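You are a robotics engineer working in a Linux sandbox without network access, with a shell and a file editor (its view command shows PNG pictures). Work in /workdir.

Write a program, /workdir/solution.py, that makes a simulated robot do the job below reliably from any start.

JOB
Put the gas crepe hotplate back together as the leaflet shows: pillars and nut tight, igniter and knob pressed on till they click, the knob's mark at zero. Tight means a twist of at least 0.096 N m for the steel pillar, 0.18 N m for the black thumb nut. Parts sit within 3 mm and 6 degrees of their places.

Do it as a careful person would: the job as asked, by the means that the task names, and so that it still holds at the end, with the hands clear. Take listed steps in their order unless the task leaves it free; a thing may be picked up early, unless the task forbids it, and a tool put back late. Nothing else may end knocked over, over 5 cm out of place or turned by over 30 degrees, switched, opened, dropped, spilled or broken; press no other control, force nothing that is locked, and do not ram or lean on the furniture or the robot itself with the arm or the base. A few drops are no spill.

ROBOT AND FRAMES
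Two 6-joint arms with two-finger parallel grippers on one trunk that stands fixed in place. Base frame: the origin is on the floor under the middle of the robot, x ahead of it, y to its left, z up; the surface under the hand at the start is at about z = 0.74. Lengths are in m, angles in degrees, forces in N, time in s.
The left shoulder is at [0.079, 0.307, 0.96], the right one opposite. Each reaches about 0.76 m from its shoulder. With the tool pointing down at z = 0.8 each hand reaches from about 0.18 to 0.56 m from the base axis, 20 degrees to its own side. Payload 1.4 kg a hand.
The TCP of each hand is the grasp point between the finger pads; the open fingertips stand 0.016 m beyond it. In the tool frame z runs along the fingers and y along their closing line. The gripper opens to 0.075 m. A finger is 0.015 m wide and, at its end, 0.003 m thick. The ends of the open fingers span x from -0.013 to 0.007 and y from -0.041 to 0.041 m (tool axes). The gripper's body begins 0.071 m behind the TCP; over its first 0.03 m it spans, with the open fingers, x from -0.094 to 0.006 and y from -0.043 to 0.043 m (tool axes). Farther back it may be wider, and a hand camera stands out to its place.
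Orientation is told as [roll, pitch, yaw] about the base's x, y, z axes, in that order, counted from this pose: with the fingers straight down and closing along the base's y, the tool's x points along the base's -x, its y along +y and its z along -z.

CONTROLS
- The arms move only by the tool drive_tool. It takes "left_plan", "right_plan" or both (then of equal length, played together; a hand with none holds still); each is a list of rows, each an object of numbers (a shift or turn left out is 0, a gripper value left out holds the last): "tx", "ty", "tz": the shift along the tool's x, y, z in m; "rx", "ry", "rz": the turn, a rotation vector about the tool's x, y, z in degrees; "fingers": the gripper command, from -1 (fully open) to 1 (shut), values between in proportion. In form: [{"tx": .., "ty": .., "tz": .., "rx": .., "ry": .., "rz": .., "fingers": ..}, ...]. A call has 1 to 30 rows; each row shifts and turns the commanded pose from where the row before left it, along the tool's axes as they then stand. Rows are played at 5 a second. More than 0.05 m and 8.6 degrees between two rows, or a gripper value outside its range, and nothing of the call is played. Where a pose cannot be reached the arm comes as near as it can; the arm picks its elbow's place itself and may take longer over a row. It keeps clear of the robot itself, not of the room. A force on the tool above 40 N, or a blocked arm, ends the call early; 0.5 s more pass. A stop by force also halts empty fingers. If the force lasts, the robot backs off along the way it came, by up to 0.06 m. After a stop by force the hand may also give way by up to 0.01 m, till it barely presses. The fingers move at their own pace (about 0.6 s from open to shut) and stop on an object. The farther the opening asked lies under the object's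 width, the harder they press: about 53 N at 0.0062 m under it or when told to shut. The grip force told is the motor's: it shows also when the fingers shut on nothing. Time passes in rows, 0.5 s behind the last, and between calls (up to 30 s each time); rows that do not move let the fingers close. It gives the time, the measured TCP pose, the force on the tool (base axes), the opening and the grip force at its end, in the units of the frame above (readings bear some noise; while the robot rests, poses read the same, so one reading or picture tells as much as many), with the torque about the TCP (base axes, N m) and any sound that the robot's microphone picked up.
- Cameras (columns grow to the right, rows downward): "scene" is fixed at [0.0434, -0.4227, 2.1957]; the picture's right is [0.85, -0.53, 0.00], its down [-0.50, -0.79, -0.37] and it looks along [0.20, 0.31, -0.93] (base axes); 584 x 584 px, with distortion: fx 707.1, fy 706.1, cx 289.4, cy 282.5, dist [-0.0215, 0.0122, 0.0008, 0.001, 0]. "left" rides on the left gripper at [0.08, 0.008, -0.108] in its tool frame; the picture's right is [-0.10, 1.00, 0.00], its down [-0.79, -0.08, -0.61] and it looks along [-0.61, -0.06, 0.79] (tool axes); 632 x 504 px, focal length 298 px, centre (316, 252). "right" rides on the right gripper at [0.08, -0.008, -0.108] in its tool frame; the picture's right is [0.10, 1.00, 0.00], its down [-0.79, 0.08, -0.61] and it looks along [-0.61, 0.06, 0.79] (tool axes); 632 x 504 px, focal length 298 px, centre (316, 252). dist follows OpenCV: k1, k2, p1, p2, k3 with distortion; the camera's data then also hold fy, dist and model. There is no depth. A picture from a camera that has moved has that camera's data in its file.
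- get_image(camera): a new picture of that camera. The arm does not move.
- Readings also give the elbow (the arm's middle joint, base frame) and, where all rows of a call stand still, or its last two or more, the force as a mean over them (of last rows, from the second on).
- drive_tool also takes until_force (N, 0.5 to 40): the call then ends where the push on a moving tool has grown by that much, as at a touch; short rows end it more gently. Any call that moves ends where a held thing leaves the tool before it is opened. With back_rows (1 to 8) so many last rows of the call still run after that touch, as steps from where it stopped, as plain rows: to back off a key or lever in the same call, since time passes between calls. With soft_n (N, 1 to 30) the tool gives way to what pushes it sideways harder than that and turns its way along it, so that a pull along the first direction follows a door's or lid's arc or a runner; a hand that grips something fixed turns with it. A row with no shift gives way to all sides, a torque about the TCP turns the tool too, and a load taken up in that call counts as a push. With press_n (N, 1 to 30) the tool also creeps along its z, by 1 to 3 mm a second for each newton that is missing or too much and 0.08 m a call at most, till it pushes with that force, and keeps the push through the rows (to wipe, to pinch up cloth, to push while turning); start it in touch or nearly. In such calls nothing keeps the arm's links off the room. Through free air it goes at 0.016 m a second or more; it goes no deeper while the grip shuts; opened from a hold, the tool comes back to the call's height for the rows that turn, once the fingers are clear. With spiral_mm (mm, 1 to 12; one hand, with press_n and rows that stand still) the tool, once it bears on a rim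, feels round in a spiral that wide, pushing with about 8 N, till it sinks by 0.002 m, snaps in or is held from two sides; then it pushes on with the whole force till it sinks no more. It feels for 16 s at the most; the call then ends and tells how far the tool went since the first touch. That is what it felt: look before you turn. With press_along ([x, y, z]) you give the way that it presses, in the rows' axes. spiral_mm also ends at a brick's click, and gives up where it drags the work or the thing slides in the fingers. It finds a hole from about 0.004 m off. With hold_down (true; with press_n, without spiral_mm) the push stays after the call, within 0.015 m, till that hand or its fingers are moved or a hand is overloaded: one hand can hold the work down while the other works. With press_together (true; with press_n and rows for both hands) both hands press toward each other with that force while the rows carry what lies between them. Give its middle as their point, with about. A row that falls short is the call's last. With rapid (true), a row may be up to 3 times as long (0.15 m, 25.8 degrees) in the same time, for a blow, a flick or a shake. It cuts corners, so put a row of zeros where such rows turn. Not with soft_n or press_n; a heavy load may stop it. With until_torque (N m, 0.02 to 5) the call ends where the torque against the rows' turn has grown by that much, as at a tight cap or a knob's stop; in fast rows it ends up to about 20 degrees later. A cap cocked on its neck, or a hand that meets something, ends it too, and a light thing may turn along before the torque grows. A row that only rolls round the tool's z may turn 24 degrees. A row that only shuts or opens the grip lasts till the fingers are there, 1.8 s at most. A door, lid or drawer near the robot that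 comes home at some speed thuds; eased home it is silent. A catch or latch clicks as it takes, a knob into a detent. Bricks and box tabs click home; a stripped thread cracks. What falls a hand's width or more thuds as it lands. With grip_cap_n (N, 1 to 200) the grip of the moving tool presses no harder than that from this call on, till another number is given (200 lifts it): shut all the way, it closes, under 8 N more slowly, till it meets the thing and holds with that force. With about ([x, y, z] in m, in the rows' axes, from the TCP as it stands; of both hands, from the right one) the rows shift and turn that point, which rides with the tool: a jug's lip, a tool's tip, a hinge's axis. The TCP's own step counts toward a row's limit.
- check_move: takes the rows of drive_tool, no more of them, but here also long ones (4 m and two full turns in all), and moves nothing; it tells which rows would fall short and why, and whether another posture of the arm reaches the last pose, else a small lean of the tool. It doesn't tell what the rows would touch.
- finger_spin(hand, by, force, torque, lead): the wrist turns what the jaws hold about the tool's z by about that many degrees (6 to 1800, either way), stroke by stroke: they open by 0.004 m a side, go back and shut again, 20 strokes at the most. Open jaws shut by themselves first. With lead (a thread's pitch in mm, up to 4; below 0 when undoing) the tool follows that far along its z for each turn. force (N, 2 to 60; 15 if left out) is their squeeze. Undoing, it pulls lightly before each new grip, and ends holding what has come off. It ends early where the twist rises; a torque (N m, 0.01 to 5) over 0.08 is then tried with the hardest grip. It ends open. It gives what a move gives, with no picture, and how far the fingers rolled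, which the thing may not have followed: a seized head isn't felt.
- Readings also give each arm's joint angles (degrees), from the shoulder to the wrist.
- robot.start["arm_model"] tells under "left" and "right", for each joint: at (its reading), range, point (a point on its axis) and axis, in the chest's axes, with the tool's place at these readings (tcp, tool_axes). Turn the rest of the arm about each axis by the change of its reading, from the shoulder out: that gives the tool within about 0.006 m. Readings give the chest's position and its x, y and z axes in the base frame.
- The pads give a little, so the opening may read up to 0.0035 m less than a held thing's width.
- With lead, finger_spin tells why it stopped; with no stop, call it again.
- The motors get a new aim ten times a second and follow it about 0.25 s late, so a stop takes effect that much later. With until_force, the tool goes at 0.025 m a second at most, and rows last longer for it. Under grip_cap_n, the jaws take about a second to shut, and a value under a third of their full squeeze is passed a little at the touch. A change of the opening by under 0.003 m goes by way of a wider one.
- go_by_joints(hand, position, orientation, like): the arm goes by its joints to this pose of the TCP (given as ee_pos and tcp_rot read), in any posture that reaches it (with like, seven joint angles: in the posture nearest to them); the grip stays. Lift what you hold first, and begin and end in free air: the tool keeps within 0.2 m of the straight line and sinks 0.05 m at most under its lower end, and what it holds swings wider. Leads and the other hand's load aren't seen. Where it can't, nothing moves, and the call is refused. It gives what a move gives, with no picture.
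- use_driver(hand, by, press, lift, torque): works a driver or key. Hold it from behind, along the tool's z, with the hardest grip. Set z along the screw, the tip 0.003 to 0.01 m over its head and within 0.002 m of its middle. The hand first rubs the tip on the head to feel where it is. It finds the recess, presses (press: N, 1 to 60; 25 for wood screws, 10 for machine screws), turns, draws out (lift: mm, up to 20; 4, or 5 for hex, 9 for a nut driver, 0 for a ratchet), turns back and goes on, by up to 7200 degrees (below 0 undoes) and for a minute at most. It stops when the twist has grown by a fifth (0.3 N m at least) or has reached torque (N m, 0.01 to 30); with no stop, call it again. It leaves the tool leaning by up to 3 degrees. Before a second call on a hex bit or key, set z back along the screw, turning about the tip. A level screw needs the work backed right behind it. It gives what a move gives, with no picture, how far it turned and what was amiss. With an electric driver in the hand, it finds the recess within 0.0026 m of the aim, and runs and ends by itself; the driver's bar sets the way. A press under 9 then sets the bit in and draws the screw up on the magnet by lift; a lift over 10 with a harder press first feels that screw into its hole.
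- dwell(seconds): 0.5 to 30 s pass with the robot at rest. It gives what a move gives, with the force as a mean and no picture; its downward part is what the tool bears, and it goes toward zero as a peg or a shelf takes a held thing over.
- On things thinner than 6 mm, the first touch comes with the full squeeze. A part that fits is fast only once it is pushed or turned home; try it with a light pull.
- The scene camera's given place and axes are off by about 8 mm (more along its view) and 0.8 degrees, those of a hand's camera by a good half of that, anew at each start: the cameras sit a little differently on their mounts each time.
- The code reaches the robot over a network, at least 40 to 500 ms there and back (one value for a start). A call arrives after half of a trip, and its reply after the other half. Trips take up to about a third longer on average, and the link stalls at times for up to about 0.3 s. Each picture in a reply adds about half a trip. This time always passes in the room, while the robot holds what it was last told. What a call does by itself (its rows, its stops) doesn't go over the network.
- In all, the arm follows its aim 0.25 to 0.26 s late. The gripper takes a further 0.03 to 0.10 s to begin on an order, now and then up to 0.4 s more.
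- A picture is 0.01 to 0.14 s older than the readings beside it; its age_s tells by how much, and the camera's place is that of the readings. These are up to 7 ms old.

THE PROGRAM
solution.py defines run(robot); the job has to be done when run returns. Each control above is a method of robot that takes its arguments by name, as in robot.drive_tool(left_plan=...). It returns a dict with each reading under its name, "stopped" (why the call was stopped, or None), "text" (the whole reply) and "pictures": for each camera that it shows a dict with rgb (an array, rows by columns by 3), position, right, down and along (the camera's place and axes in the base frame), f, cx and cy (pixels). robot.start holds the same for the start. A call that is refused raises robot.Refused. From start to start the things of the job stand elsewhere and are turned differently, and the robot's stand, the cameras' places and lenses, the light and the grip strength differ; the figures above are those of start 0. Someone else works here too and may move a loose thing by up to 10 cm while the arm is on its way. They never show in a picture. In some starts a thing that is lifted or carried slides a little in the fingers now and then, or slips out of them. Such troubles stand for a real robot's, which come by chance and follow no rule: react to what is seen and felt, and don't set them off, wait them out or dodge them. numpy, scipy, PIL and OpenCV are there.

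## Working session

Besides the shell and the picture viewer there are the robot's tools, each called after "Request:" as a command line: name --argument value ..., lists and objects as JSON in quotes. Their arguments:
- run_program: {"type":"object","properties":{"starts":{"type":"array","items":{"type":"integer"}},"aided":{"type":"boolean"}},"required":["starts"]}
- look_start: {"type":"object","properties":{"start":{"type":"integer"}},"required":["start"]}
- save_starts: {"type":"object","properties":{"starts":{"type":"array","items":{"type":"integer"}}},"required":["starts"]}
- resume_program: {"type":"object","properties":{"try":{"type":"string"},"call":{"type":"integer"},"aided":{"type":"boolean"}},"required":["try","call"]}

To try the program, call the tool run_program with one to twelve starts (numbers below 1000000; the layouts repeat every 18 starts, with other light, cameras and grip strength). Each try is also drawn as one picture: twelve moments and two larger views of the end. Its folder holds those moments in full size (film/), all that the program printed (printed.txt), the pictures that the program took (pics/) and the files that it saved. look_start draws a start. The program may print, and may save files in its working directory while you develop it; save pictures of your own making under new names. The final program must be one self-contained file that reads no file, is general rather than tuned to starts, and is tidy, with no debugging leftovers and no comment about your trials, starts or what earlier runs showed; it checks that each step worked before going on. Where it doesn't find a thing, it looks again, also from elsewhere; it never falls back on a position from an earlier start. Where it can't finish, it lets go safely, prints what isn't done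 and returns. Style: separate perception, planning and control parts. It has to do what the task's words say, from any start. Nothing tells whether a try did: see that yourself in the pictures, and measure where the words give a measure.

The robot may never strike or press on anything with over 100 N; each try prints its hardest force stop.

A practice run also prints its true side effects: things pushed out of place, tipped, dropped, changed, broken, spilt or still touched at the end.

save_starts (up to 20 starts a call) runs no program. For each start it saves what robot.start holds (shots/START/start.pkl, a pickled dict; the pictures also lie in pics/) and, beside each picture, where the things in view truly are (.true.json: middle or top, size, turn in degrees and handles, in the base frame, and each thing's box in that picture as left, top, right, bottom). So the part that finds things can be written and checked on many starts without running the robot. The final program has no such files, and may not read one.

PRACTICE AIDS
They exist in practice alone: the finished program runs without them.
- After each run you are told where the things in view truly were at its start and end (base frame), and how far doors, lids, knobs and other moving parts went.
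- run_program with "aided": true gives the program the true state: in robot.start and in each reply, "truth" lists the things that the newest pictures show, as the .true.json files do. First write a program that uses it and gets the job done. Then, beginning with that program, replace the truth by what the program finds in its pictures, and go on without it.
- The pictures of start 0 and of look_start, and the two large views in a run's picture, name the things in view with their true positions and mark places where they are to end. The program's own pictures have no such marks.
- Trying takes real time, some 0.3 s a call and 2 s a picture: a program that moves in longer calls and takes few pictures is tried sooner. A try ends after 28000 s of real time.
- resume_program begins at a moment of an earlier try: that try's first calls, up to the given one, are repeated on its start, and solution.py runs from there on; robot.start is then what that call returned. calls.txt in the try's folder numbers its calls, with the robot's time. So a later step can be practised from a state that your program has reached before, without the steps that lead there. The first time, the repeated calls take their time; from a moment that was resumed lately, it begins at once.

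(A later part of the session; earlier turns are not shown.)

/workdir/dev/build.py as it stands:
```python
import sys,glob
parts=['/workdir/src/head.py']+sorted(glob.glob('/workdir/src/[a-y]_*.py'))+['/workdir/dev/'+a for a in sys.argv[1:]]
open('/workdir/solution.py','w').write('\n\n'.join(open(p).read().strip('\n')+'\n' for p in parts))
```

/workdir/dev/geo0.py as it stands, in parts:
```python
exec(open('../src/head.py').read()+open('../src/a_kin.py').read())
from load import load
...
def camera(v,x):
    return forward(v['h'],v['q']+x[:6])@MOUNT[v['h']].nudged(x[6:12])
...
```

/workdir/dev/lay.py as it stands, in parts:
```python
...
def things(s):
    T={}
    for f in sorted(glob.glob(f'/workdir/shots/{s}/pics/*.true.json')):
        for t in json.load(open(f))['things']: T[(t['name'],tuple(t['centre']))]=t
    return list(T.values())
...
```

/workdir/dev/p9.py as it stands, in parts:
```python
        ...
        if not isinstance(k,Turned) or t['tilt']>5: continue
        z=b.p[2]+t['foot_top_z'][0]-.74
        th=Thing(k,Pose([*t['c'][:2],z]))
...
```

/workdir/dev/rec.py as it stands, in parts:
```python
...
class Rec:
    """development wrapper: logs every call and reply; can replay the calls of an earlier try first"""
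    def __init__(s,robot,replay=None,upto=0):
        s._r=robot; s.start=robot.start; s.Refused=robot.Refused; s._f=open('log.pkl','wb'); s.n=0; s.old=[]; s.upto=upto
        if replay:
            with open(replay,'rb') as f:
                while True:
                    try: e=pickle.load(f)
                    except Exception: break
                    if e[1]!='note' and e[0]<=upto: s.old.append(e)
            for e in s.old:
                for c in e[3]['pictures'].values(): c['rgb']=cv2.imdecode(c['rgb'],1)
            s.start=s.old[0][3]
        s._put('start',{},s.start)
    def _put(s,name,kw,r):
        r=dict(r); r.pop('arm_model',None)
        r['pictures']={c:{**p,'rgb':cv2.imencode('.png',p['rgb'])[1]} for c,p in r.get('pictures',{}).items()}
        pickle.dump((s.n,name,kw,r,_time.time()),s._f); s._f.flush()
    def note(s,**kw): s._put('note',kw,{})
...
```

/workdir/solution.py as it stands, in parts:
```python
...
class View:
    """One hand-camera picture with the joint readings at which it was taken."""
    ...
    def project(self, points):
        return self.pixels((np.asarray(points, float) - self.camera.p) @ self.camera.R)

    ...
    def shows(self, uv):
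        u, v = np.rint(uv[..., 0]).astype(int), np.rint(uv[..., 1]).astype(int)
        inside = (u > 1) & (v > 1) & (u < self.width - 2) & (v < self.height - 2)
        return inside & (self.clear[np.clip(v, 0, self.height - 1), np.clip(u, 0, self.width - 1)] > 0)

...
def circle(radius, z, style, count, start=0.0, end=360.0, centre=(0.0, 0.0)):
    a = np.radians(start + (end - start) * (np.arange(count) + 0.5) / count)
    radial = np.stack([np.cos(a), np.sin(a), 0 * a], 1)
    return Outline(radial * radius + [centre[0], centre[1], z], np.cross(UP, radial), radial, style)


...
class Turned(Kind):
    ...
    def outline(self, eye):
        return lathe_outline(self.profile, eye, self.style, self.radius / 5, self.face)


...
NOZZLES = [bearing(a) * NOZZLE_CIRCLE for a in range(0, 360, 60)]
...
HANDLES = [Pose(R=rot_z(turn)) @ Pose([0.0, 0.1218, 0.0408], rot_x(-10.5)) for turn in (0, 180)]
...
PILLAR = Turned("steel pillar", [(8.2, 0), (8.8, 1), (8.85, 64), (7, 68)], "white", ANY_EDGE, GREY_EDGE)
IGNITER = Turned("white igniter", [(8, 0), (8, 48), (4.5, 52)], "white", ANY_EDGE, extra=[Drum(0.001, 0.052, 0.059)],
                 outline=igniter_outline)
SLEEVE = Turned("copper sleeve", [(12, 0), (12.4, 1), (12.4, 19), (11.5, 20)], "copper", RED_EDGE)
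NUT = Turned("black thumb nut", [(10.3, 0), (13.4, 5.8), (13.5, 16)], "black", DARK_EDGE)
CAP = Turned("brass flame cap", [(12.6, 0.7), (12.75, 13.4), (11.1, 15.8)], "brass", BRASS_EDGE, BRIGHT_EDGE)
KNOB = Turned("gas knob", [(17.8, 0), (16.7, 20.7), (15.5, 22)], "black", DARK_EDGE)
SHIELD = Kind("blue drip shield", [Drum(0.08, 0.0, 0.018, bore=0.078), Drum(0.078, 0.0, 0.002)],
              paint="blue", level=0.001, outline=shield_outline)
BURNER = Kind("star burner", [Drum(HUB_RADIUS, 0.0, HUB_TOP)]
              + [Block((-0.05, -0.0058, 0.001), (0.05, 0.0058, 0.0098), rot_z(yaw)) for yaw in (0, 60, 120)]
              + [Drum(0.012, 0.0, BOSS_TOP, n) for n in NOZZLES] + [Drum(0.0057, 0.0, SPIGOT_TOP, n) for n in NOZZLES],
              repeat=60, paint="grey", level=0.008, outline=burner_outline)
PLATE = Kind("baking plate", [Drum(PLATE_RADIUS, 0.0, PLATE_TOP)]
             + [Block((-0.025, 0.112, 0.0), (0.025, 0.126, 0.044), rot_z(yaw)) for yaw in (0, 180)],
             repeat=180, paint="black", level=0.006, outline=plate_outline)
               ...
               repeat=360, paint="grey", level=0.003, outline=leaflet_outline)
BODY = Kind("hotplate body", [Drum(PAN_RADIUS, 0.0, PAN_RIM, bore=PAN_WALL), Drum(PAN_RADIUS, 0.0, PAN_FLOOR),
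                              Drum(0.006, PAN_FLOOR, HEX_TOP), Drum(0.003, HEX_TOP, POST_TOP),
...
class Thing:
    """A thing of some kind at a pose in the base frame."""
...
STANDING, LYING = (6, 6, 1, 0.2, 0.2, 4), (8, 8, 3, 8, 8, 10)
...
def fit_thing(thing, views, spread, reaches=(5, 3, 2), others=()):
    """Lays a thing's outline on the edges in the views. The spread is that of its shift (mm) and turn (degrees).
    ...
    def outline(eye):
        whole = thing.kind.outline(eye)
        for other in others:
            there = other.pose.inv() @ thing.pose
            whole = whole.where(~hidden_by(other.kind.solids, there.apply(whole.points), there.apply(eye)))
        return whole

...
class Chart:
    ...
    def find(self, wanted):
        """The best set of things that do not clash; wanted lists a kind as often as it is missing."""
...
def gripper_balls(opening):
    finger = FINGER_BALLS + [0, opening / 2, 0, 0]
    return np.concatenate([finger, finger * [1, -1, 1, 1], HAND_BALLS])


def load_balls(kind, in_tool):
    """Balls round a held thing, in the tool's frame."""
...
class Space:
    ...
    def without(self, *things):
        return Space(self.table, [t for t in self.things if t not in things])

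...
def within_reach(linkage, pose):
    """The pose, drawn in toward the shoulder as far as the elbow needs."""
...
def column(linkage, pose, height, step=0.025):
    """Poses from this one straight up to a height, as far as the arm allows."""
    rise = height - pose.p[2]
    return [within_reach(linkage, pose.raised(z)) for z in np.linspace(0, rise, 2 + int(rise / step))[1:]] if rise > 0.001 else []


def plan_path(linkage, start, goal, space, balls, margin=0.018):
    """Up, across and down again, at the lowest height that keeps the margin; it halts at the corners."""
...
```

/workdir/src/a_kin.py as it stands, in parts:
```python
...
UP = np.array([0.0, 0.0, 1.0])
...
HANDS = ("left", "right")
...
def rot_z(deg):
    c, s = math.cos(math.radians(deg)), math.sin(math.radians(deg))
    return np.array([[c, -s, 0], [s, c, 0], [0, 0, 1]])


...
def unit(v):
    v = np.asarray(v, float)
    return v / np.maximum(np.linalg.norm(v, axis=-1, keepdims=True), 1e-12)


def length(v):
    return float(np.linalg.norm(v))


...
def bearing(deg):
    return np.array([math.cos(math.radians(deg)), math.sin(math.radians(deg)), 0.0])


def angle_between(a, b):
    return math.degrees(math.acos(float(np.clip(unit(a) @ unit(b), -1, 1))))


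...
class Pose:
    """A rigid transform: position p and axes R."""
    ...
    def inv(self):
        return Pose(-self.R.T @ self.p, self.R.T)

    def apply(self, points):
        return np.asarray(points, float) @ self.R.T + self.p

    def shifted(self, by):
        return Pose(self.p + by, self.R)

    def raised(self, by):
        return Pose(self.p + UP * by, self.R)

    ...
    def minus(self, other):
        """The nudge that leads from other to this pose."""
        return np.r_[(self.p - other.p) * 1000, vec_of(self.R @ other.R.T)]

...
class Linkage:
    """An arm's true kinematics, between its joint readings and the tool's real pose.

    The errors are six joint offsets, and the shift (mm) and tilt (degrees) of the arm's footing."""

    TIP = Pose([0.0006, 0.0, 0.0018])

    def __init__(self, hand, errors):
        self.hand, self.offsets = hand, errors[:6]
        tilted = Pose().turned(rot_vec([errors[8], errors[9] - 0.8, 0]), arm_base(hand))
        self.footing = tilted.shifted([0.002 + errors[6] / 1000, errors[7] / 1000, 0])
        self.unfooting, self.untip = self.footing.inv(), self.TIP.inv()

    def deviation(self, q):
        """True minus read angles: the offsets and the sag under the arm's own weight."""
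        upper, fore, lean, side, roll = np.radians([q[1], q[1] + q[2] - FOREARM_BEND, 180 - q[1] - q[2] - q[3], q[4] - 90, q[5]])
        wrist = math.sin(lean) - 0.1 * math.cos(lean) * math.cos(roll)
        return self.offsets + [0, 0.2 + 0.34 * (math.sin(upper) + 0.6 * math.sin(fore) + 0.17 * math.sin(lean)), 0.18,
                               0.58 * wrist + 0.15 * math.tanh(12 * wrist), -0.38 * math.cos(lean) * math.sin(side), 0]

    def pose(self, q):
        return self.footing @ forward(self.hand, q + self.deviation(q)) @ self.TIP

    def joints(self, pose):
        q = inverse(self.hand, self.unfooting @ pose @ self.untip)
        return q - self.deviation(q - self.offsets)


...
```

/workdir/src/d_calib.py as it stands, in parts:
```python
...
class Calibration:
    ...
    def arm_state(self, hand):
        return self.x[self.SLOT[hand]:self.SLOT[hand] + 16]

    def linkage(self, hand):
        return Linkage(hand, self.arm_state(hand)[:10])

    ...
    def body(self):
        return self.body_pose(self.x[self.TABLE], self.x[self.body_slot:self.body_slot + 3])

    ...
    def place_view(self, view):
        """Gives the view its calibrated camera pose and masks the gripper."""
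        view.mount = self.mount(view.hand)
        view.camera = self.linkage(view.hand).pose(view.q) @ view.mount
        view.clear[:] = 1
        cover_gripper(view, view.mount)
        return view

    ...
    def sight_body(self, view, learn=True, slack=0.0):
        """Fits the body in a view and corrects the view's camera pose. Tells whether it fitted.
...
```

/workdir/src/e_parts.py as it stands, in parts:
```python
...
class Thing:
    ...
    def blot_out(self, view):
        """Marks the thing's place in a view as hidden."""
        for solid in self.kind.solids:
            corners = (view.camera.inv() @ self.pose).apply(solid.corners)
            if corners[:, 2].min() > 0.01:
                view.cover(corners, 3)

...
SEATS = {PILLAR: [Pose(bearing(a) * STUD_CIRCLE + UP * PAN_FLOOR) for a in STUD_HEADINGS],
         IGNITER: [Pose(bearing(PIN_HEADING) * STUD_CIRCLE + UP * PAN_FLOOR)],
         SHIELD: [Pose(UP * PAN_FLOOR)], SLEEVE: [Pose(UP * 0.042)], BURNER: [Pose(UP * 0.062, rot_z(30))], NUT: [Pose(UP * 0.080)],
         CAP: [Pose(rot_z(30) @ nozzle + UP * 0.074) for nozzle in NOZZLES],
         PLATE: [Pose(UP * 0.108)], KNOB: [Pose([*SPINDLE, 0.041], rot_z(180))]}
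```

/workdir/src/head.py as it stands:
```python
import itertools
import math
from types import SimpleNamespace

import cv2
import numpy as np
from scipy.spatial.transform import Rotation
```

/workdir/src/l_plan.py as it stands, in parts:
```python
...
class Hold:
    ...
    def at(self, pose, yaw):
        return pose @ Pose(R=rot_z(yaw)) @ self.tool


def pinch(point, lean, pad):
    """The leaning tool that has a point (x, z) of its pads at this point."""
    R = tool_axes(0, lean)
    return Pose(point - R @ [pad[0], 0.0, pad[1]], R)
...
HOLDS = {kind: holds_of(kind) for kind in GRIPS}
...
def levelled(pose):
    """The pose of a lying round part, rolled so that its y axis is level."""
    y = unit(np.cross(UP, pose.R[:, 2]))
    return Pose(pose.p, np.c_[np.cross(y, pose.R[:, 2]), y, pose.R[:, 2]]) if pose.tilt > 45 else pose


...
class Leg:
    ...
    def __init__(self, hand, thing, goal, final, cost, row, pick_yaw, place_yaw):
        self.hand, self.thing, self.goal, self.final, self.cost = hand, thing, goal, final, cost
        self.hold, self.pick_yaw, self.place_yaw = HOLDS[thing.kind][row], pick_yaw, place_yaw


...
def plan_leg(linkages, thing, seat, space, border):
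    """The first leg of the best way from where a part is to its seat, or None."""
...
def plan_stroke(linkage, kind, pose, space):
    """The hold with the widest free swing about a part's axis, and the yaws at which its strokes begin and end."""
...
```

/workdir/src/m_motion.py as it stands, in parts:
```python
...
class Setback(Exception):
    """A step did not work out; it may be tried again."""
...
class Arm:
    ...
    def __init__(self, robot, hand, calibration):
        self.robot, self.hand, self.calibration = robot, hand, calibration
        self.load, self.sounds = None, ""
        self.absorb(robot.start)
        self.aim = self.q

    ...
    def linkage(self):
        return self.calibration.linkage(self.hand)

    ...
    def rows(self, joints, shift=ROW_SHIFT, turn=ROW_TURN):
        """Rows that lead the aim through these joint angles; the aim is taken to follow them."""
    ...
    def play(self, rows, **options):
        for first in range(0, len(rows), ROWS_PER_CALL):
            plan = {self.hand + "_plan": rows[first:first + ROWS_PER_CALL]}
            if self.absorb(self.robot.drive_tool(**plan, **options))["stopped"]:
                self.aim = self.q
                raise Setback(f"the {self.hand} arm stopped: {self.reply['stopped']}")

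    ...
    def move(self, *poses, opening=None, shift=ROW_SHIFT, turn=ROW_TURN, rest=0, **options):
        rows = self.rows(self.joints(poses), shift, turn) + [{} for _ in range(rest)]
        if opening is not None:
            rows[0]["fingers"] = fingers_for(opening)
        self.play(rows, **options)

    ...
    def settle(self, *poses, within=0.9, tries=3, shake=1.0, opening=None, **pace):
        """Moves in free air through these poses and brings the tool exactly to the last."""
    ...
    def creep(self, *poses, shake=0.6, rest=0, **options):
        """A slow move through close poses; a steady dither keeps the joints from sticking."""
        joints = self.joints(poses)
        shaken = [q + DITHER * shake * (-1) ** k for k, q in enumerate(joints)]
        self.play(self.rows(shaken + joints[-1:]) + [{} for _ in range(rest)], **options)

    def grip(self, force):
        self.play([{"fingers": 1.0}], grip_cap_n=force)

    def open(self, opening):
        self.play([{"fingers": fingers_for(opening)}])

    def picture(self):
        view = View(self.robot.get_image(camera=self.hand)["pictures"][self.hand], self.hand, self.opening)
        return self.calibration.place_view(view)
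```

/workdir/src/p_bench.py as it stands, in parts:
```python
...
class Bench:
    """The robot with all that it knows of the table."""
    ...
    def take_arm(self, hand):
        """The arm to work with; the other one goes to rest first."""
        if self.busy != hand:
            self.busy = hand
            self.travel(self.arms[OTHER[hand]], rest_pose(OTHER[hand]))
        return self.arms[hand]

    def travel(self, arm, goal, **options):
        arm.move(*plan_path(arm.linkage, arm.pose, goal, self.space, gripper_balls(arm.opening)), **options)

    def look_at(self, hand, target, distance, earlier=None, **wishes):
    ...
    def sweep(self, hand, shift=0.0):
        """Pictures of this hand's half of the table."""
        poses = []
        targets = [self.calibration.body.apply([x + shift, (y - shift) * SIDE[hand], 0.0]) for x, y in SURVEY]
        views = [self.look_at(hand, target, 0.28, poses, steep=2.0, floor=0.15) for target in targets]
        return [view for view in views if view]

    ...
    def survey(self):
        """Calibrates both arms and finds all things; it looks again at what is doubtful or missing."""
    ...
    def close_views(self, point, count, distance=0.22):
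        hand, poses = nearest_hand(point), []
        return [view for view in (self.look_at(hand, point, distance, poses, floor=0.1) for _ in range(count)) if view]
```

View /workdir/view/a.png

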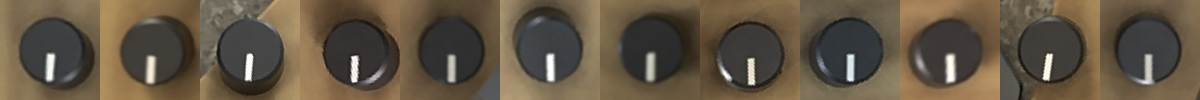

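```bash
cd /workdir; python3 - <<'EOF'
def sub(f,a,b,n=1):
    s=open('src/'+f).read(); assert a in s,(f,a); open('src/'+f,'w').write(s.replace(a,b,n))
sub('a_kin.py','''    The errors are six joint offsets, and the shift (mm) and tilt (degrees) of the arm's footing."""''','''    The errors are six joint offsets, and the shift (mm) and tilt (degrees) of the arm's footing.
    The drift is what a picture has shown of the remaining error at the present place."""''')
sub('a_kin.py','def __init__(self, hand, errors):','def __init__(self, hand, errors, drift=Pose()):')
sub('a_kin.py','self.footing = tilted.shifted','self.footing = drift @ tilted.shifted')
sub('d_calib.py','''    def linkage(self, hand):
        return Linkage(hand, self.arm_state(hand)[:10])''','''    def linkage(self, hand, drift=Pose()):
        return Linkage(hand, self.arm_state(hand)[:10], drift)''')
sub('m_motion.py','self.load, self.sounds = None, ""','self.load, self.drift, self.sounds = None, Pose(), ""')
sub('m_motion.py','return self.calibration.linkage(self.hand)','return self.calibration.linkage(self.hand, self.drift)')
sub('m_motion.py','''        view = View(self.robot.get_image(camera=self.hand)["pictures"][self.hand], self.hand, self.opening)
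        return self.calibration.place_view(view)''','''        reply = self.robot.get_image(camera=self.hand)
        self.sounds += str(reply.get("heard", ""))
        view = self.calibration.place_view(View(reply["pictures"][self.hand], self.hand, self.opening))
        view.camera = self.drift @ view.camera
        return view''')
sub('m_motion.py','''    def grip(self, force):''','''    def relax(self):
        """Takes all strain off the tool where it is."""
        self.load = None
        self.play(self.rows([self.q], shift=0.004))

    def grip(self, force):''')
sub('p_bench.py','''    def travel(self, arm, goal, **options):
        arm.move(*plan_path(arm.linkage, arm.pose, goal, self.space, gripper_balls(arm.opening)), **options)
''','''    def path(self, arm, goal, opening=0.0, grasp=None):
        """A free way for the hand, and what it holds, from where it is to the goal."""
        arm.drift = Pose()
        balls, space = gripper_balls(max(arm.opening, opening)), self.space
        if grasp:
            balls, space = np.r_[balls, load_balls(grasp.thing.kind, grasp.in_tool)], space.without(grasp.thing)
        return plan_path(arm.linkage, arm.pose, within_reach(arm.linkage, goal), space, balls)

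    def travel(self, arm, goal, opening=None, **options):
        arm.move(*self.path(arm, goal, opening or 0.0), opening=opening, **options)

    def sight(self, arm, view, held=None, slack=0.0):
        """Matches a view with the body, which makes the arm's moves nearby exact. Tells whether it did."""
        clear = view.clear.copy()
        for thing in self.things:
            if thing is held or (thing.seat is not None and thing.kind is not SHIELD):
                thing.blot_out(view)
        matched = self.calibration.sight_body(view, slack == 0, slack)
        if matched:
            arm.drift = view.camera @ (self.calibration.linkage(arm.hand).pose(view.q) @ view.mount).inv()
        view.clear = clear
        return matched

    def neighbours(self, thing):
        """The things that may hide a part of this one."""
        return [other for other in self.space.things if other is not thing
                and length((other.middle - thing.middle)[:2]) < thing.kind.radius + other.kind.radius + 0.08]
''')
open('src/p_bench.py','a').write('''

    def search(self, thing):
        """Looks for a thing that is no longer where it was, in ever wider rounds."""
        others, spot, views = [other for other in self.things if other is not thing], thing.middle * [1, 1, 0] + UP * self.table, []
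        for reach in (0.13, 0.22, None):
            if reach:
                views += self.close_views(spot, 3, 0.16 + reach)
                chart = self.chart(views, spot, [reach + thing.kind.radius] * 2, others)
            else:
                views += [view for hand in HANDS for view in self.sweep(hand)]
                chart = self.chart(views, self.calibration.body.p, (0.36, 0.66), others)
            for found in chart.find([thing.kind]):
                dbg("search", thing.kind.name, reach, found.pose.p * 1000, found.pose.tilt, found.merit)  #DBG
                thing.pose, thing.seat = found.pose, None
                return
        self.things.remove(thing)
        raise Setback(f"a {thing.kind.name} was not found again")
''')
sub('l_plan.py','''        return pose @ Pose(R=rot_z(yaw)) @ self.tool
''','''        return pose @ Pose(R=rot_z(yaw)) @ self.tool

    def way_out(self, pose, yaw):
        """The direction in which the open fingers come off the part."""
        return pose.R @ rot_z(yaw) @ HANDLES[0].R[:, 2] if self.kind is PLATE else UP
''')
sub('l_plan.py','''        self.hand, self.thing, self.goal, self.final, self.cost = hand, thing, goal, final, cost
        self.hold, self.pick_yaw, self.place_yaw = HOLDS[thing.kind][row], pick_yaw, place_yaw
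''','''        self.hand, self.thing, self.final, self.cost = hand, thing, final, cost
        self.hold, self.yaw = HOLDS[thing.kind][row], pick_yaw
        self.goal = goal @ Pose(R=rot_z(place_yaw - pick_yaw))
''')
EOF
cat > src/q_hand.py <<'EOF'
# ======================================================================================
# Control: picking up, fitting, pressing and tightening
# ======================================================================================

HOVER = 0.05
WEIGHTS = {PLATE: 7.0}

# For each kind, over its seat: the top of its peg, and the height to which it sinks by itself.
FITS = {PILLAR: (0.010, 0.003), IGNITER: (0.012, 0.003), SHIELD: (0.054, 0.0), SLEEVE: (0.052, 0.0), BURNER: (0.032, 0.0),
        NUT: (0.014, 0.003), CAP: (0.009, 0.0), PLATE: (0.0, 0.0), KNOB: (0.0125, 0.003)}

# Offsets (mm) at which a part that does not go on is tried again.
PROBES = [np.zeros(3)] * 2 + [bearing(a) * 1.6 for a in (0, 180, 90, 270)] + [bearing(a) * 3.0 for a in (0, 180, 60, 240, 120, 300)]


class Astray(Setback):
    """A thing is not where it was thought to be."""

    def __init__(self, thing):
        super().__init__(f"a {thing.kind.name} is not where it was")
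        self.thing = thing


class Grasp:
    """A part in a hand."""

    def __init__(self, arm, leg):
        self.arm, self.thing, self.hold, self.yaw = arm, leg.thing, leg.hold, leg.yaw
        seen, meant = arm.pose.inv() @ self.thing.pose, self.hold.at(Pose(), self.yaw)
        self.in_tool = seen.shifted([0.0, -(seen @ meant).p[1], 0.0])

    @property
    def pose(self):
        return self.arm.pose @ self.in_tool

    def tool_for(self, pose):
        return pose @ self.in_tool.inv()

    def refit(self, view, spread, others=()):
        """Measures how the part lies in the fingers; the spread's axes are across, along the closing line, and up."""
        tool = view.camera @ view.mount.inv()
        across = unit(np.cross(tool.R[:, 1], UP))
        pivot = Pose(tool.apply([-0.003, 0.0, 0.01]), np.c_[across, tool.R[:, 1], np.cross(across, tool.R[:, 1])])
        before = Thing(self.thing.kind, tool @ self.in_tool)
        after, share, count = fit_thing(before, [view], spread, (9, 5, 3, 2), others, pivot)
        dbg("in hand", "%.2f/%d" % (share, count), (pivot.inv() @ after.pose).minus(pivot.inv() @ before.pose), view=view, things=[after])  #DBG
        if share > 0.4:
            self.in_tool = tool.inv() @ after.pose
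        self.thing.pose = tool @ self.in_tool
        return share > 0.4


class Hands:
    """The skills by which parts are moved and fastened."""

    def __init__(self, bench):
        self.bench, self.grasp = bench, None

    def watch(self, arm, thing, reaches):
        """Refits a thing in a new picture; tells how far (mm) from its last place it is."""
        view = arm.picture()
        if thing.seat is not None:
            self.bench.sight(arm, view)
        spread = LYING if thing.pose.tilt > 45 else (6, 6, 0.3, 0.2, 0.2, 4)
        fitted, share, count = fit_thing(thing, [view], spread, reaches, self.bench.neighbours(thing))
        shift = fitted.pose.minus(thing.pose)
        dbg("watch", "%.2f/%d" % (share, count), shift, tru(self.bench, fitted), view=view, things=[fitted])  #DBG
        if share < 0.4 or count < 10:
            raise Astray(thing)
        thing.pose = levelled(fitted.pose)
        return length(shift[:3])

    def reach_round(self, hand, thing, hold, yaw):
        """Brings the open fingers round a thing, once two pictures agree on where it is."""
        arm, way = self.bench.take_arm(hand), hold.way_out(thing.pose, yaw)

        def above(height):
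            return within_reach(arm.linkage, hold.at(thing.pose, yaw).shifted(way * height))

        arm.settle(*self.bench.path(arm, above(HOVER + 0.01), hold.opening), opening=hold.opening, tries=1)
        self.watch(arm, thing, (14, 9, 5, 3, 2))
        for _ in range(3):
            arm.settle(above(HOVER - 0.01), tries=2)
            if self.watch(arm, thing, (6, 4, 2)) < 2.0:
                break
        else:
            raise Astray(thing)
        arm.creep(*[above(height) for height in np.linspace(HOVER - 0.014, 0.0, 10)])
        miss = arm.pose.minus(above(0.0))
        dbg("down", miss)  #DBG
        if length(miss[:3]) > 1.0:
            arm.settle(above(0.0), tries=2, shake=0.7)
            dbg("down", arm.pose.minus(above(0.0)))  #DBG
        return arm

    def close_on(self, arm, hold, force):
        arm.grip(force)
        dbg("grip", "%.1f" % (arm.opening * 1000), arm.reply[arm.hand + "_gripper_force"])  #DBG
        return -0.005 < arm.opening - hold.width < 0.003

    def pick(self, leg):
        thing, hold = leg.thing, leg.hold
        arm = self.reach_round(leg.hand, thing, hold, leg.yaw)
        grasp = Grasp(arm, leg)
        if not self.close_on(arm, hold, hold.force):
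            self.let_go(arm, thing, hold, leg.yaw)
            raise Astray(thing)
        grasp.refit(arm.picture(), (2, 0.7, 0.3, 1, 1, 1), self.bench.neighbours(thing))
        self.grasp, thing.seat, start = grasp, None, arm.pose
        if thing.kind in WEIGHTS:
            for share in (0.5, 1.0):
                arm.load = (UP * WEIGHTS[thing.kind] * share, grasp.in_tool.p)
                arm.move(start.raised(0.007 * share), shift=0.003, turn=0.7, rest=1)
        arm.move(*column(arm.linkage, start, start.p[2] + 0.03, 0.008), shift=0.01)

    def let_go(self, arm, thing, hold, yaw):
        """Opens the fingers and draws them off the part."""
        arm.relax()
        arm.open(hold.opening)
        self.grasp, start, way = None, arm.pose, hold.way_out(thing.pose, yaw)
        arm.creep(*[within_reach(arm.linkage, start.shifted(way * height)) for height in np.linspace(0.006, HOVER + 0.005, 9)], rest=1)

    def aim_at(self, goal, seated, spread):
        """Looks how the part lies in the fingers and, over the body, where its seat truly is."""
        grasp, bench = self.grasp, self.bench
        view = grasp.arm.picture()
        seen = grasp.refit(view, spread)
        if seated:
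            before = bench.calibration.body
            matched = bench.sight(grasp.arm, view, grasp.thing, 3.0 if grasp.thing.kind in (PLATE, BURNER, SHIELD) else 0.0)
            goal = bench.calibration.body @ before.inv() @ goal
            dbg("sight", matched, "drift", (grasp.arm.drift @ goal).minus(goal), "part", grasp.pose.minus(goal), tru(bench, Thing(grasp.thing.kind, grasp.pose)))  #DBG
            if grasp.thing.kind is CAP:
                goal = self.on_burner(view, goal)
        return goal

    def on_burner(self, view, goal):
        """A cap's seat, moved to the nearest nozzle of the burner as the view shows it."""
        burner = next(thing for thing in self.bench.things if thing.kind is BURNER)
        fitted, share, count = fit_thing(burner, [view], (1, 1, 0.2, 0.3, 0.3, 2), (5, 3, 2), self.bench.neighbours(burner))
        dbg("burner", "%.2f/%d" % (share, count), fitted.pose.minus(burner.pose), view=view, things=[fitted])  #DBG
        if share > 0.4:
            burner.pose = fitted.pose
        nozzle = min(burner.pose.apply(NOZZLES), key=lambda point: length(point - goal.p))
        return Pose([*nozzle[:2], goal.p[2]], goal.R)

    def lower(self, goal, height):
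        """Lowers the part in stages toward this height over the goal, while it follows. Returns its height."""
        grasp = self.grasp
        aimed = grasp.pose.p[2] - goal.p[2]
        while True:
            start, aimed = aimed, max(height, aimed - 0.008)
            steps = np.linspace(start, aimed, 2 + int((start - aimed) / 0.002))[1:]
            grasp.arm.creep(*[grasp.tool_for(goal.raised(z)) for z in steps])
            reached = grasp.pose.p[2] - goal.p[2]
            dbg("lower %.1f" % (aimed * 1000), grasp.pose.minus(goal), grasp.arm.sounds)  #DBG
            if aimed <= height or reached > aimed + 0.005:
                return reached

    def place(self, leg):
        """Carries the held part over its goal and lowers it till it sits."""
        grasp, goal = self.grasp, leg.goal
        arm, (peg, rest) = grasp.arm, FITS[grasp.thing.kind] if leg.final else (0.0, 0.0)
        arm.settle(*self.bench.path(arm, grasp.tool_for(goal.raised(peg + 0.022)), grasp=grasp), tries=1, shift=0.03)
        goal, arm.sounds = self.aim_at(goal, leg.final, (1, 0.7, 3, 1.5, 4, 1.5)), ""
        arm.settle(within_reach(arm.linkage, grasp.tool_for(goal.raised(peg + 0.005))), tries=2)
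        for probe in PROBES:
            goal = self.aim_at(goal, leg.final, (0.5, 0.4, 0.5, 0.7, 1, 0.7))
            trial = goal.shifted(probe / 1000)
            arm.settle(grasp.tool_for(trial.raised(peg + 0.003)), within=0.6, shake=0.8)
            dbg("over", probe, grasp.pose.minus(trial))  #DBG
            reached = self.lower(trial, rest - 0.005)
            grasp.thing.pose = grasp.pose
            if reached < rest + 0.0035:
                return trial
            self.aim_at(goal, leg.final, (0.5, 0.4, 0.5, 0.7, 1, 0.7))  #DBG
            arm.creep(*[grasp.tool_for(trial.raised(z)) for z in np.linspace(reached, peg + 0.004, 3 + int((peg - reached) / 0.004))])
        raise Setback(f"a {grasp.thing.kind.name} does not go on")

    def click(self, goal):
        """Presses the held part home, ever harder, till it is heard to click."""
        grasp, arm = self.grasp, self.grasp.arm
        for force in (2, 4, 6, 9, 12, 15, 19):
            if arm.sounds:
                break
            arm.load = (-UP * force, grasp.in_tool.p)
            arm.creep(*[grasp.tool_for(goal.raised(-0.002))] * 4)
            dbg("press", force, grasp.pose.minus(goal), arm.sounds)  #DBG
        if not arm.sounds:
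            raise Setback(f"a {grasp.thing.kind.name} does not click home")

    def release(self):
        grasp = self.grasp
        grasp.thing.pose = grasp.pose
        self.let_go(grasp.arm, grasp.thing, grasp.hold, grasp.yaw)
        return grasp.arm

    def tighten(self, thing):
        """Screws a part down stroke by stroke. The fingers slip before the thread is overloaded."""
        space = self.bench.space.without(thing)
        plans = [(plan_stroke(self.bench.calibration.linkage(hand), thing.kind, thing.pose, space), hand) for hand in HANDS]
        plans = [(plan, hand) for plan, hand in plans if plan]
        if not plans:
            raise Setback(f"a {thing.kind.name} cannot be turned")
        (hold, first, last), hand = max(plans, key=lambda option: option[0][1] - option[0][2])
        first, last = (first + last) / 2 + np.array([1, -1]) * min(first - last, 200) / 2
        dbg("strokes", hand, first, last, angle_between(hold.tool.R[:, 2], -UP))  #DBG
        arm = self.reach_round(hand, thing, hold, first)
        pose = Pose(thing.pose.p, rot_z(thing.pose.yaw))
        stroke = [hold.at(pose, yaw) for yaw in np.linspace(first, last, 2 + int((first - last) / 7.5))]
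        for count in range(1, 2 + int(1500 / (first - last))):
            if not self.close_on(arm, hold, 32):
                self.let_go(arm, thing, hold, first)
                raise Astray(thing)
            arm.move(*stroke[1:], rest=2)
            dbg("stroke", count * (first - last), arm.pose.minus(stroke[-1]), arm.reply[hand + "_moment"], arm.reply[hand + "_wrist_force"], arm.sounds)  #DBG
            arm.open(hold.opening)
            arm.move(*stroke[::-1])
        self.let_go(arm, thing, hold, first)
        return arm
EOF
cat > src/r_job.py <<'EOF'
# ======================================================================================
# The job, step by step as the leaflet lists it
# ======================================================================================

ATTEMPTS = 6


class Job:
    def __init__(self, robot):
        self.bench = Bench(robot)
        self.hands = Hands(self.bench)

    def choose_leg(self, kind, seat):
        """The next leg of the loose part that is easiest to bring to this seat."""
        bench = self.bench
        linkages = {hand: bench.calibration.linkage(hand) for hand in HANDS}
        loose = [thing for thing in bench.things if thing.kind is kind and thing.seat is None]
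        for thing in sorted(loose, key=lambda thing: (thing.pose.tilt > 45, length(thing.middle - bench.calibration.body.p))):
            leg = plan_leg(linkages, thing, bench.calibration.body @ seat, bench.space, bench.border)
            if leg:
                return leg
        raise Setback(f"no {kind.name} is within reach")

    def mount(self, kind, seat):
        """Brings a part of this kind to its seat and fastens it."""
        bench, hands = self.bench, self.hands
        for _ in range(ATTEMPTS):
            leg = self.choose_leg(kind, seat)
            thing = leg.thing
            dbg("==", kind.name, leg.hand, leg.final, "cost %.1f" % leg.cost, "lean %.0f" % angle_between(leg.hold.tool.R[:, 2], -UP), thing.pose.p * 1000)  #DBG
            try:
                hands.pick(leg)
                goal = hands.place(leg)
                if leg.final and kind in (IGNITER, KNOB):
                    hands.click(goal)
                arm = hands.release()
                thing.pose, thing.seat = goal, seat if leg.final else None
                hands.watch(arm, thing, (6, 4, 2))
                if leg.final:
                    if kind is SHIELD:
                        bench.calibration.bare = False
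                    if kind in (PILLAR, NUT):
                        hands.watch(hands.tighten(thing), thing, (6, 4, 2))
                    return
            except Astray as setback:
                dbg("!!", setback)  #DBG
                if thing.seat is not None:  #DBG
                    return  #DBG
                bench.search(setback.thing)
        raise Setback(f"a {kind.name} could not be mounted")

    def work(self):
        self.bench.survey()
        for kind, seats in SEATS.items():
            for seat in seats:
                self.mount(kind, seat)
EOF
cat > dev/exE.py <<'EOF'
np.set_printoptions(precision=1,suppress=True,linewidth=200)
DBG=SimpleNamespace(robot=None,f=None,k=0,truth=[])
def dbg(*a,view=None,things=()):
    tag=''
    if view is not None:
        DBG.k+=1; tag='#%d'%DBG.k
        im=cv2.resize(view.rgb.astype(np.uint8),None,fx=2,fy=2,interpolation=cv2.INTER_CUBIC)
        for t in things:
            uv=view.project(t.pose.apply(t.kind.outline(t.pose.inv().apply(view.camera.p)).points))
            for u,ok in zip(uv,view.shows(uv)):
                if np.abs(u).max()<3000: cv2.circle(im,tuple(int(x) for x in np.rint(((u+.5)*2-.5)*8)),8,(0,255,0) if ok else (255,0,255),-1,cv2.LINE_AA,3)
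        os.makedirs('dbg',exist_ok=True); cv2.imwrite('dbg/%03d.jpg'%DBG.k,im[...,::-1],[1,88])
        DBG.robot.note(k=DBG.k,tag=a[0],camera=(view.camera.p,view.camera.R),mount=(view.mount.p,view.mount.R),things=[(t.kind.name,t.pose.p,t.pose.R) for t in things])
    print(DBG.robot.n,'%.0fs'%DBG.robot.t,*[np.round(x,2).tolist() if isinstance(x,list) else x for x in a],tag,file=DBG.f,flush=True)
def tru(bench,thing):
    """estimate minus truth (mm), both relative to the body"""
    T=DBG.robot.truth; B=[t for t in T if t['name']=='hotplate body'] or [t for t in DBG.robot.start.get('truth',[]) if t['name']=='hotplate body']
    L=[t for t in T if t['name']==thing.kind.name]
    if not B or not L: return ''
    R=rot_z(B[0]['yaw']+90); b=bench.calibration.body
    shift=b.p-(np.r_[B[0]['centre'][:2],.74]+R@[.0185,0,0])
    t=min(L,key=lambda t:length(np.array(t['centre'])+shift-thing.middle))
    return 'tru %s T%d Y%d z%.0f'%((thing.middle-shift-t['centre'])*1000,t['tilt'],t['yaw'],t['foot_top_z'][0]*1000-740)
def run(robot):
    import traceback
    robot=DBG.robot=Rec(robot); DBG.f=open('trace.txt','w'); job=Job(robot)
    try: job.work(); print('done',robot.t)
    except Exception as e: dbg(traceback.format_exc()); print('FAIL',robot.t,repr(e))
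EOF
python3 - <<'EOF'
s=open('/workdir/dev/rec.py').read()
s=s.replace("s.n=0; s.old=[]","s.n=0; s.t=0; s.truth=[]; s.old=[]").replace("        r=dict(r); r.pop","        s.t=r.get('time_s',s.t); s.truth=r.get('truth',s.truth)\n        r=dict(r); r.pop")
open('/workdir/dev/rec.py','w').write(s)
EOF
python3 dev/build.py rec.py exE.py; python3 -c "import ast;ast.parse(open('solution.py').read())"; python3 -m pyflakes solution.py 2>&1 | head
```

```text
python3.13: No module named pyflakes
```

```bash
cd /workdir; python3 - <<'EOF'
def sub(f,a,b,n=1):
    s=open('src/'+f).read(); assert a in s,(f,a); open('src/'+f,'w').write(s.replace(a,b,n))
sub('q_hand.py','spread = LYING if thing.pose.tilt > 45 else (6, 6, 0.3, 0.2, 0.2, 4)','spread = LYING if thing.pose.tilt > 45 else (6, 6, 0.3, 0.2, 0.2, 4) if thing.seat is None else (2, 2, 1.5, 0.7, 0.7, 3)')
sub('r_job.py','thing.pose, thing.seat = goal, seat if leg.final else None','thing.pose, thing.seat = (goal.raised(FITS[kind][1]), seat) if leg.final else (goal, None)')
EOF
python3 dev/build.py rec.py exE.py
```

```text
(no output)
```

Request:
run_program --starts '[73,76,83]' --aided true

```text
start 73: the program ran to its end; ended at 902 s after 351 calls; force stops 0; side effects: none; picture: runs/017_start73/film.png
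truly, at the start (base frame, m): hotplate body middle [0.425, 0.175, 0.787], turned -90.0 degrees; blue drip shield middle [0.49, -0.07, 0.749], turned -94.0 degrees; copper sleeve middle [0.684, -0.225, 0.75], turned -142.0 degrees; star burner middle [0.386, -0.28, 0.751], turned -160.0 degrees; brass flame cap middle [0.228, 0.061, 0.748], turned 123.0 degrees; brass flame cap middle [0.357, 0.021, 0.748], turned -142.0 degrees; brass flame cap middle [0.335, -0.163, 0.748], turned 95.0 degrees; brass flame cap middle [0.207, 0.005, 0.748], turned -65.0 degrees; brass flame cap middle [0.336, -0.08, 0.748], turned -179.0 degrees; brass flame cap middle [0.295, -0.027, 0.748], turned 7.0 degrees; baking plate middle [0.486, 0.461, 0.762], turned -90.0 degrees; steel pillar middle [0.289, 0.638, 0.774], turned 165.0 degrees; steel pillar middle [0.217, 0.522, 0.774], turned 101.0 degrees; steel pillar middle [0.257, 0.505, 0.786], turned -70.0 degrees; white igniter middle [0.337, 0.483, 0.769], turned 72.0 degrees; black thumb nut middle [0.699, 0.031, 0.748], turned 82.0 degrees
truly, at the end (base frame, m): hotplate body middle [0.425, 0.175, 0.787], turned -90.0 degrees; blue drip shield middle [0.49, -0.07, 0.749], turned -94.0 degrees; copper sleeve middle [0.684, -0.225, 0.75], turned -142.0 degrees; star burner middle [0.386, -0.28, 0.751], turned -160.0 degrees; brass flame cap middle [0.228, 0.061, 0.748], turned 123.0 degrees; brass flame cap middle [0.357, 0.021, 0.748], turned -142.0 degrees; brass flame cap middle [0.335, -0.163, 0.748], turned 95.0 degrees; brass flame cap middle [0.207, 0.005, 0.748], turned -65.0 degrees; brass flame cap middle [0.336, -0.08, 0.748], turned -179.0 degrees; brass flame cap middle [0.295, -0.027, 0.748], turned 7.0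 degrees; baking plate middle [0.486, 0.461, 0.762], turned -90.0 degrees; steel pillar middle [0.396, 0.091, 0.814], turned 165.0 degrees; steel pillar middle [0.396, 0.259, 0.814], turned 102.0 degrees; steel pillar middle [0.542, 0.175, 0.814], turned -10.0 degrees; white igniter middle [0.348, 0.175, 0.81], turned 73.0 degrees; black thumb nut middle [0.699, 0.031, 0.748], turned 82.0 degrees
FAIL 902.2 Setback('no blue drip shield is within reach')

start 76: the program ran to its end; ended at 273 s after 110 calls; force stops 1, the hardest at 40 N; side effects: none; picture: runs/017_start76/film.png
truly, at the start (base frame, m): hotplate body middle [0.475, -0.025, 0.787], turned -90.0 degrees; blue drip shield middle [0.545, -0.26, 0.749], turned -90.0 degrees; copper sleeve middle [0.642, -0.504, 0.75], turned -8.0 degrees; star burner middle [0.393, -0.474, 0.751], turned -118.0 degrees; brass flame cap middle [0.394, -0.348, 0.748], turned -107.0 degrees; brass flame cap middle [0.263, 0.042, 0.748], turned 84.0 degrees; brass flame cap middle [0.375, -0.197, 0.748], turned 2.0 degrees; brass flame cap middle [0.755, -0.173, 0.748], turned -24.0 degrees; brass flame cap middle [0.684, -0.074, 0.748], turned 76.0 degrees; brass flame cap middle [0.331, -0.272, 0.748], turned 27.0 degrees; baking plate middle [0.514, 0.295, 0.762], turned -81.0 degrees; steel pillar middle [0.32, 0.436, 0.774], turned -28.0 degrees; steel pillar middle [0.319, 0.337, 0.786], turned -8.0 degrees; steel pillar middle [0.274, 0.304, 0.774], turned -73.0 degrees; white igniter middle [0.321, 0.175, 0.769], turned 75.0 degrees; black thumb nut middle [0.607, -0.405, 0.748], turned -17.0 degrees
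truly, at the end (base frame, m): hotplate body middle [0.475, -0.025, 0.787], turned -90.0 degrees; blue drip shield middle [0.545, -0.26, 0.749], turned -90.0 degrees; copper sleeve middle [0.642, -0.504, 0.75], turned -8.0 degrees; star burner middle [0.393, -0.474, 0.751], turned -118.0 degrees; brass flame cap middle [0.394, -0.348, 0.748], turned -107.0 degrees; brass flame cap middle [0.263, 0.042, 0.748], turned 84.0 degrees; brass flame cap middle [0.375, -0.197, 0.748], turned 2.0 degrees; brass flame cap middle [0.755, -0.173, 0.748], turned -24.0 degrees; brass flame cap middle [0.684, -0.074, 0.748], turned 76.0 degrees; brass flame cap middle [0.331, -0.272, 0.748], turned 27.0 degrees; baking plate middle [0.514, 0.295, 0.762], turned -81.0 degrees; steel pillar middle [0.32, 0.436, 0.774], turned -28.0 degrees; steel pillar middle [0.319, 0.337, 0.786], turned -8.0 degrees; steel pillar middle [0.592, -0.025, 0.817], turned -163.0 degrees; white igniter middle [0.321, 0.175, 0.769], turned 75.0 degrees; black thumb nut middle [0.607, -0.405, 0.748], turned -17.0 degrees
FAIL 272.6 Setback('the left arm stopped: stopped in row 10 (left hand): the force on the tool passed its limit at 40 N (the readings are from after the stop); the commanded pose is now the measured one')

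start 83: the program ran to its end; ended at 1170 s after 505 calls; force stops 0; side effects: gg pan is still touched; picture: runs/017_start83/film.png
truly, at the start (base frame, m): hotplate body middle [0.442, 0.067, 0.787], turned -92.0 degrees; blue drip shield middle [0.589, -0.176, 0.749], turned 2.0 degrees; copper sleeve middle [0.394, -0.133, 0.75], turned -105.0 degrees; star burner middle [0.357, -0.338, 0.751], turned 167.0 degrees; brass flame cap middle [0.251, -0.097, 0.748], turned 57.0 degrees; brass flame cap middle [0.466, -0.122, 0.748], turned 22.0 degrees; brass flame cap middle [0.321, -0.101, 0.748], turned 155.0 degrees; brass flame cap middle [0.385, -0.193, 0.748], turned 67.0 degrees; brass flame cap middle [0.554, -0.343, 0.748], turned 109.0 degrees; brass flame cap middle [0.287, -0.219, 0.748], turned -161.0 degrees; baking plate middle [0.47, 0.343, 0.762], turned 94.0 degrees; steel pillar middle [0.215, 0.452, 0.774], turned -102.0 degrees; steel pillar middle [0.292, 0.419, 0.786], turned -72.0 degrees; steel pillar middle [0.278, 0.377, 0.786], turned -90.0 degrees; white igniter middle [0.302, 0.25, 0.769], turned 144.0 degrees; black thumb nut middle [0.718, -0.163, 0.748], turned 4.0 degrees
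truly, at the end (base frame, m): hotplate body middle [0.442, 0.067, 0.787], turned -92.0 degrees; blue drip shield middle [0.46, 0.064, 0.835], turned 57.0 degrees; copper sleeve middle [0.394, -0.133, 0.75], turned -105.0 degrees; star burner middle [0.357, -0.338, 0.751], turned 167.0 degrees; brass flame cap middle [0.251, -0.097, 0.748], turned 57.0 degrees; brass flame cap middle [0.466, -0.122, 0.748], turned 22.0 degrees; brass flame cap middle [0.321, -0.101, 0.748], turned 155.0 degrees; brass flame cap middle [0.385, -0.193, 0.748], turned 67.0 degrees; brass flame cap middle [0.554, -0.343, 0.748], turned 109.0 degrees; brass flame cap middle [0.287, -0.219, 0.748], turned -161.0 degrees; baking plate middle [0.47, 0.343, 0.762], turned 94.0 degrees; steel pillar middle [0.411, -0.016, 0.814], turned -84.0 degrees; steel pillar middle [0.416, 0.152, 0.814], turned -74.0 degrees; steel pillar middle [0.559, 0.064, 0.814], turned -108.0 degrees; white igniter middle [0.365, 0.07, 0.81], turned 142.0 degrees; black thumb nut middle [0.718, -0.163, 0.748], turned 4.0 degrees
FAIL 1169.8 Setback('a blue drip shield does not go on')
```

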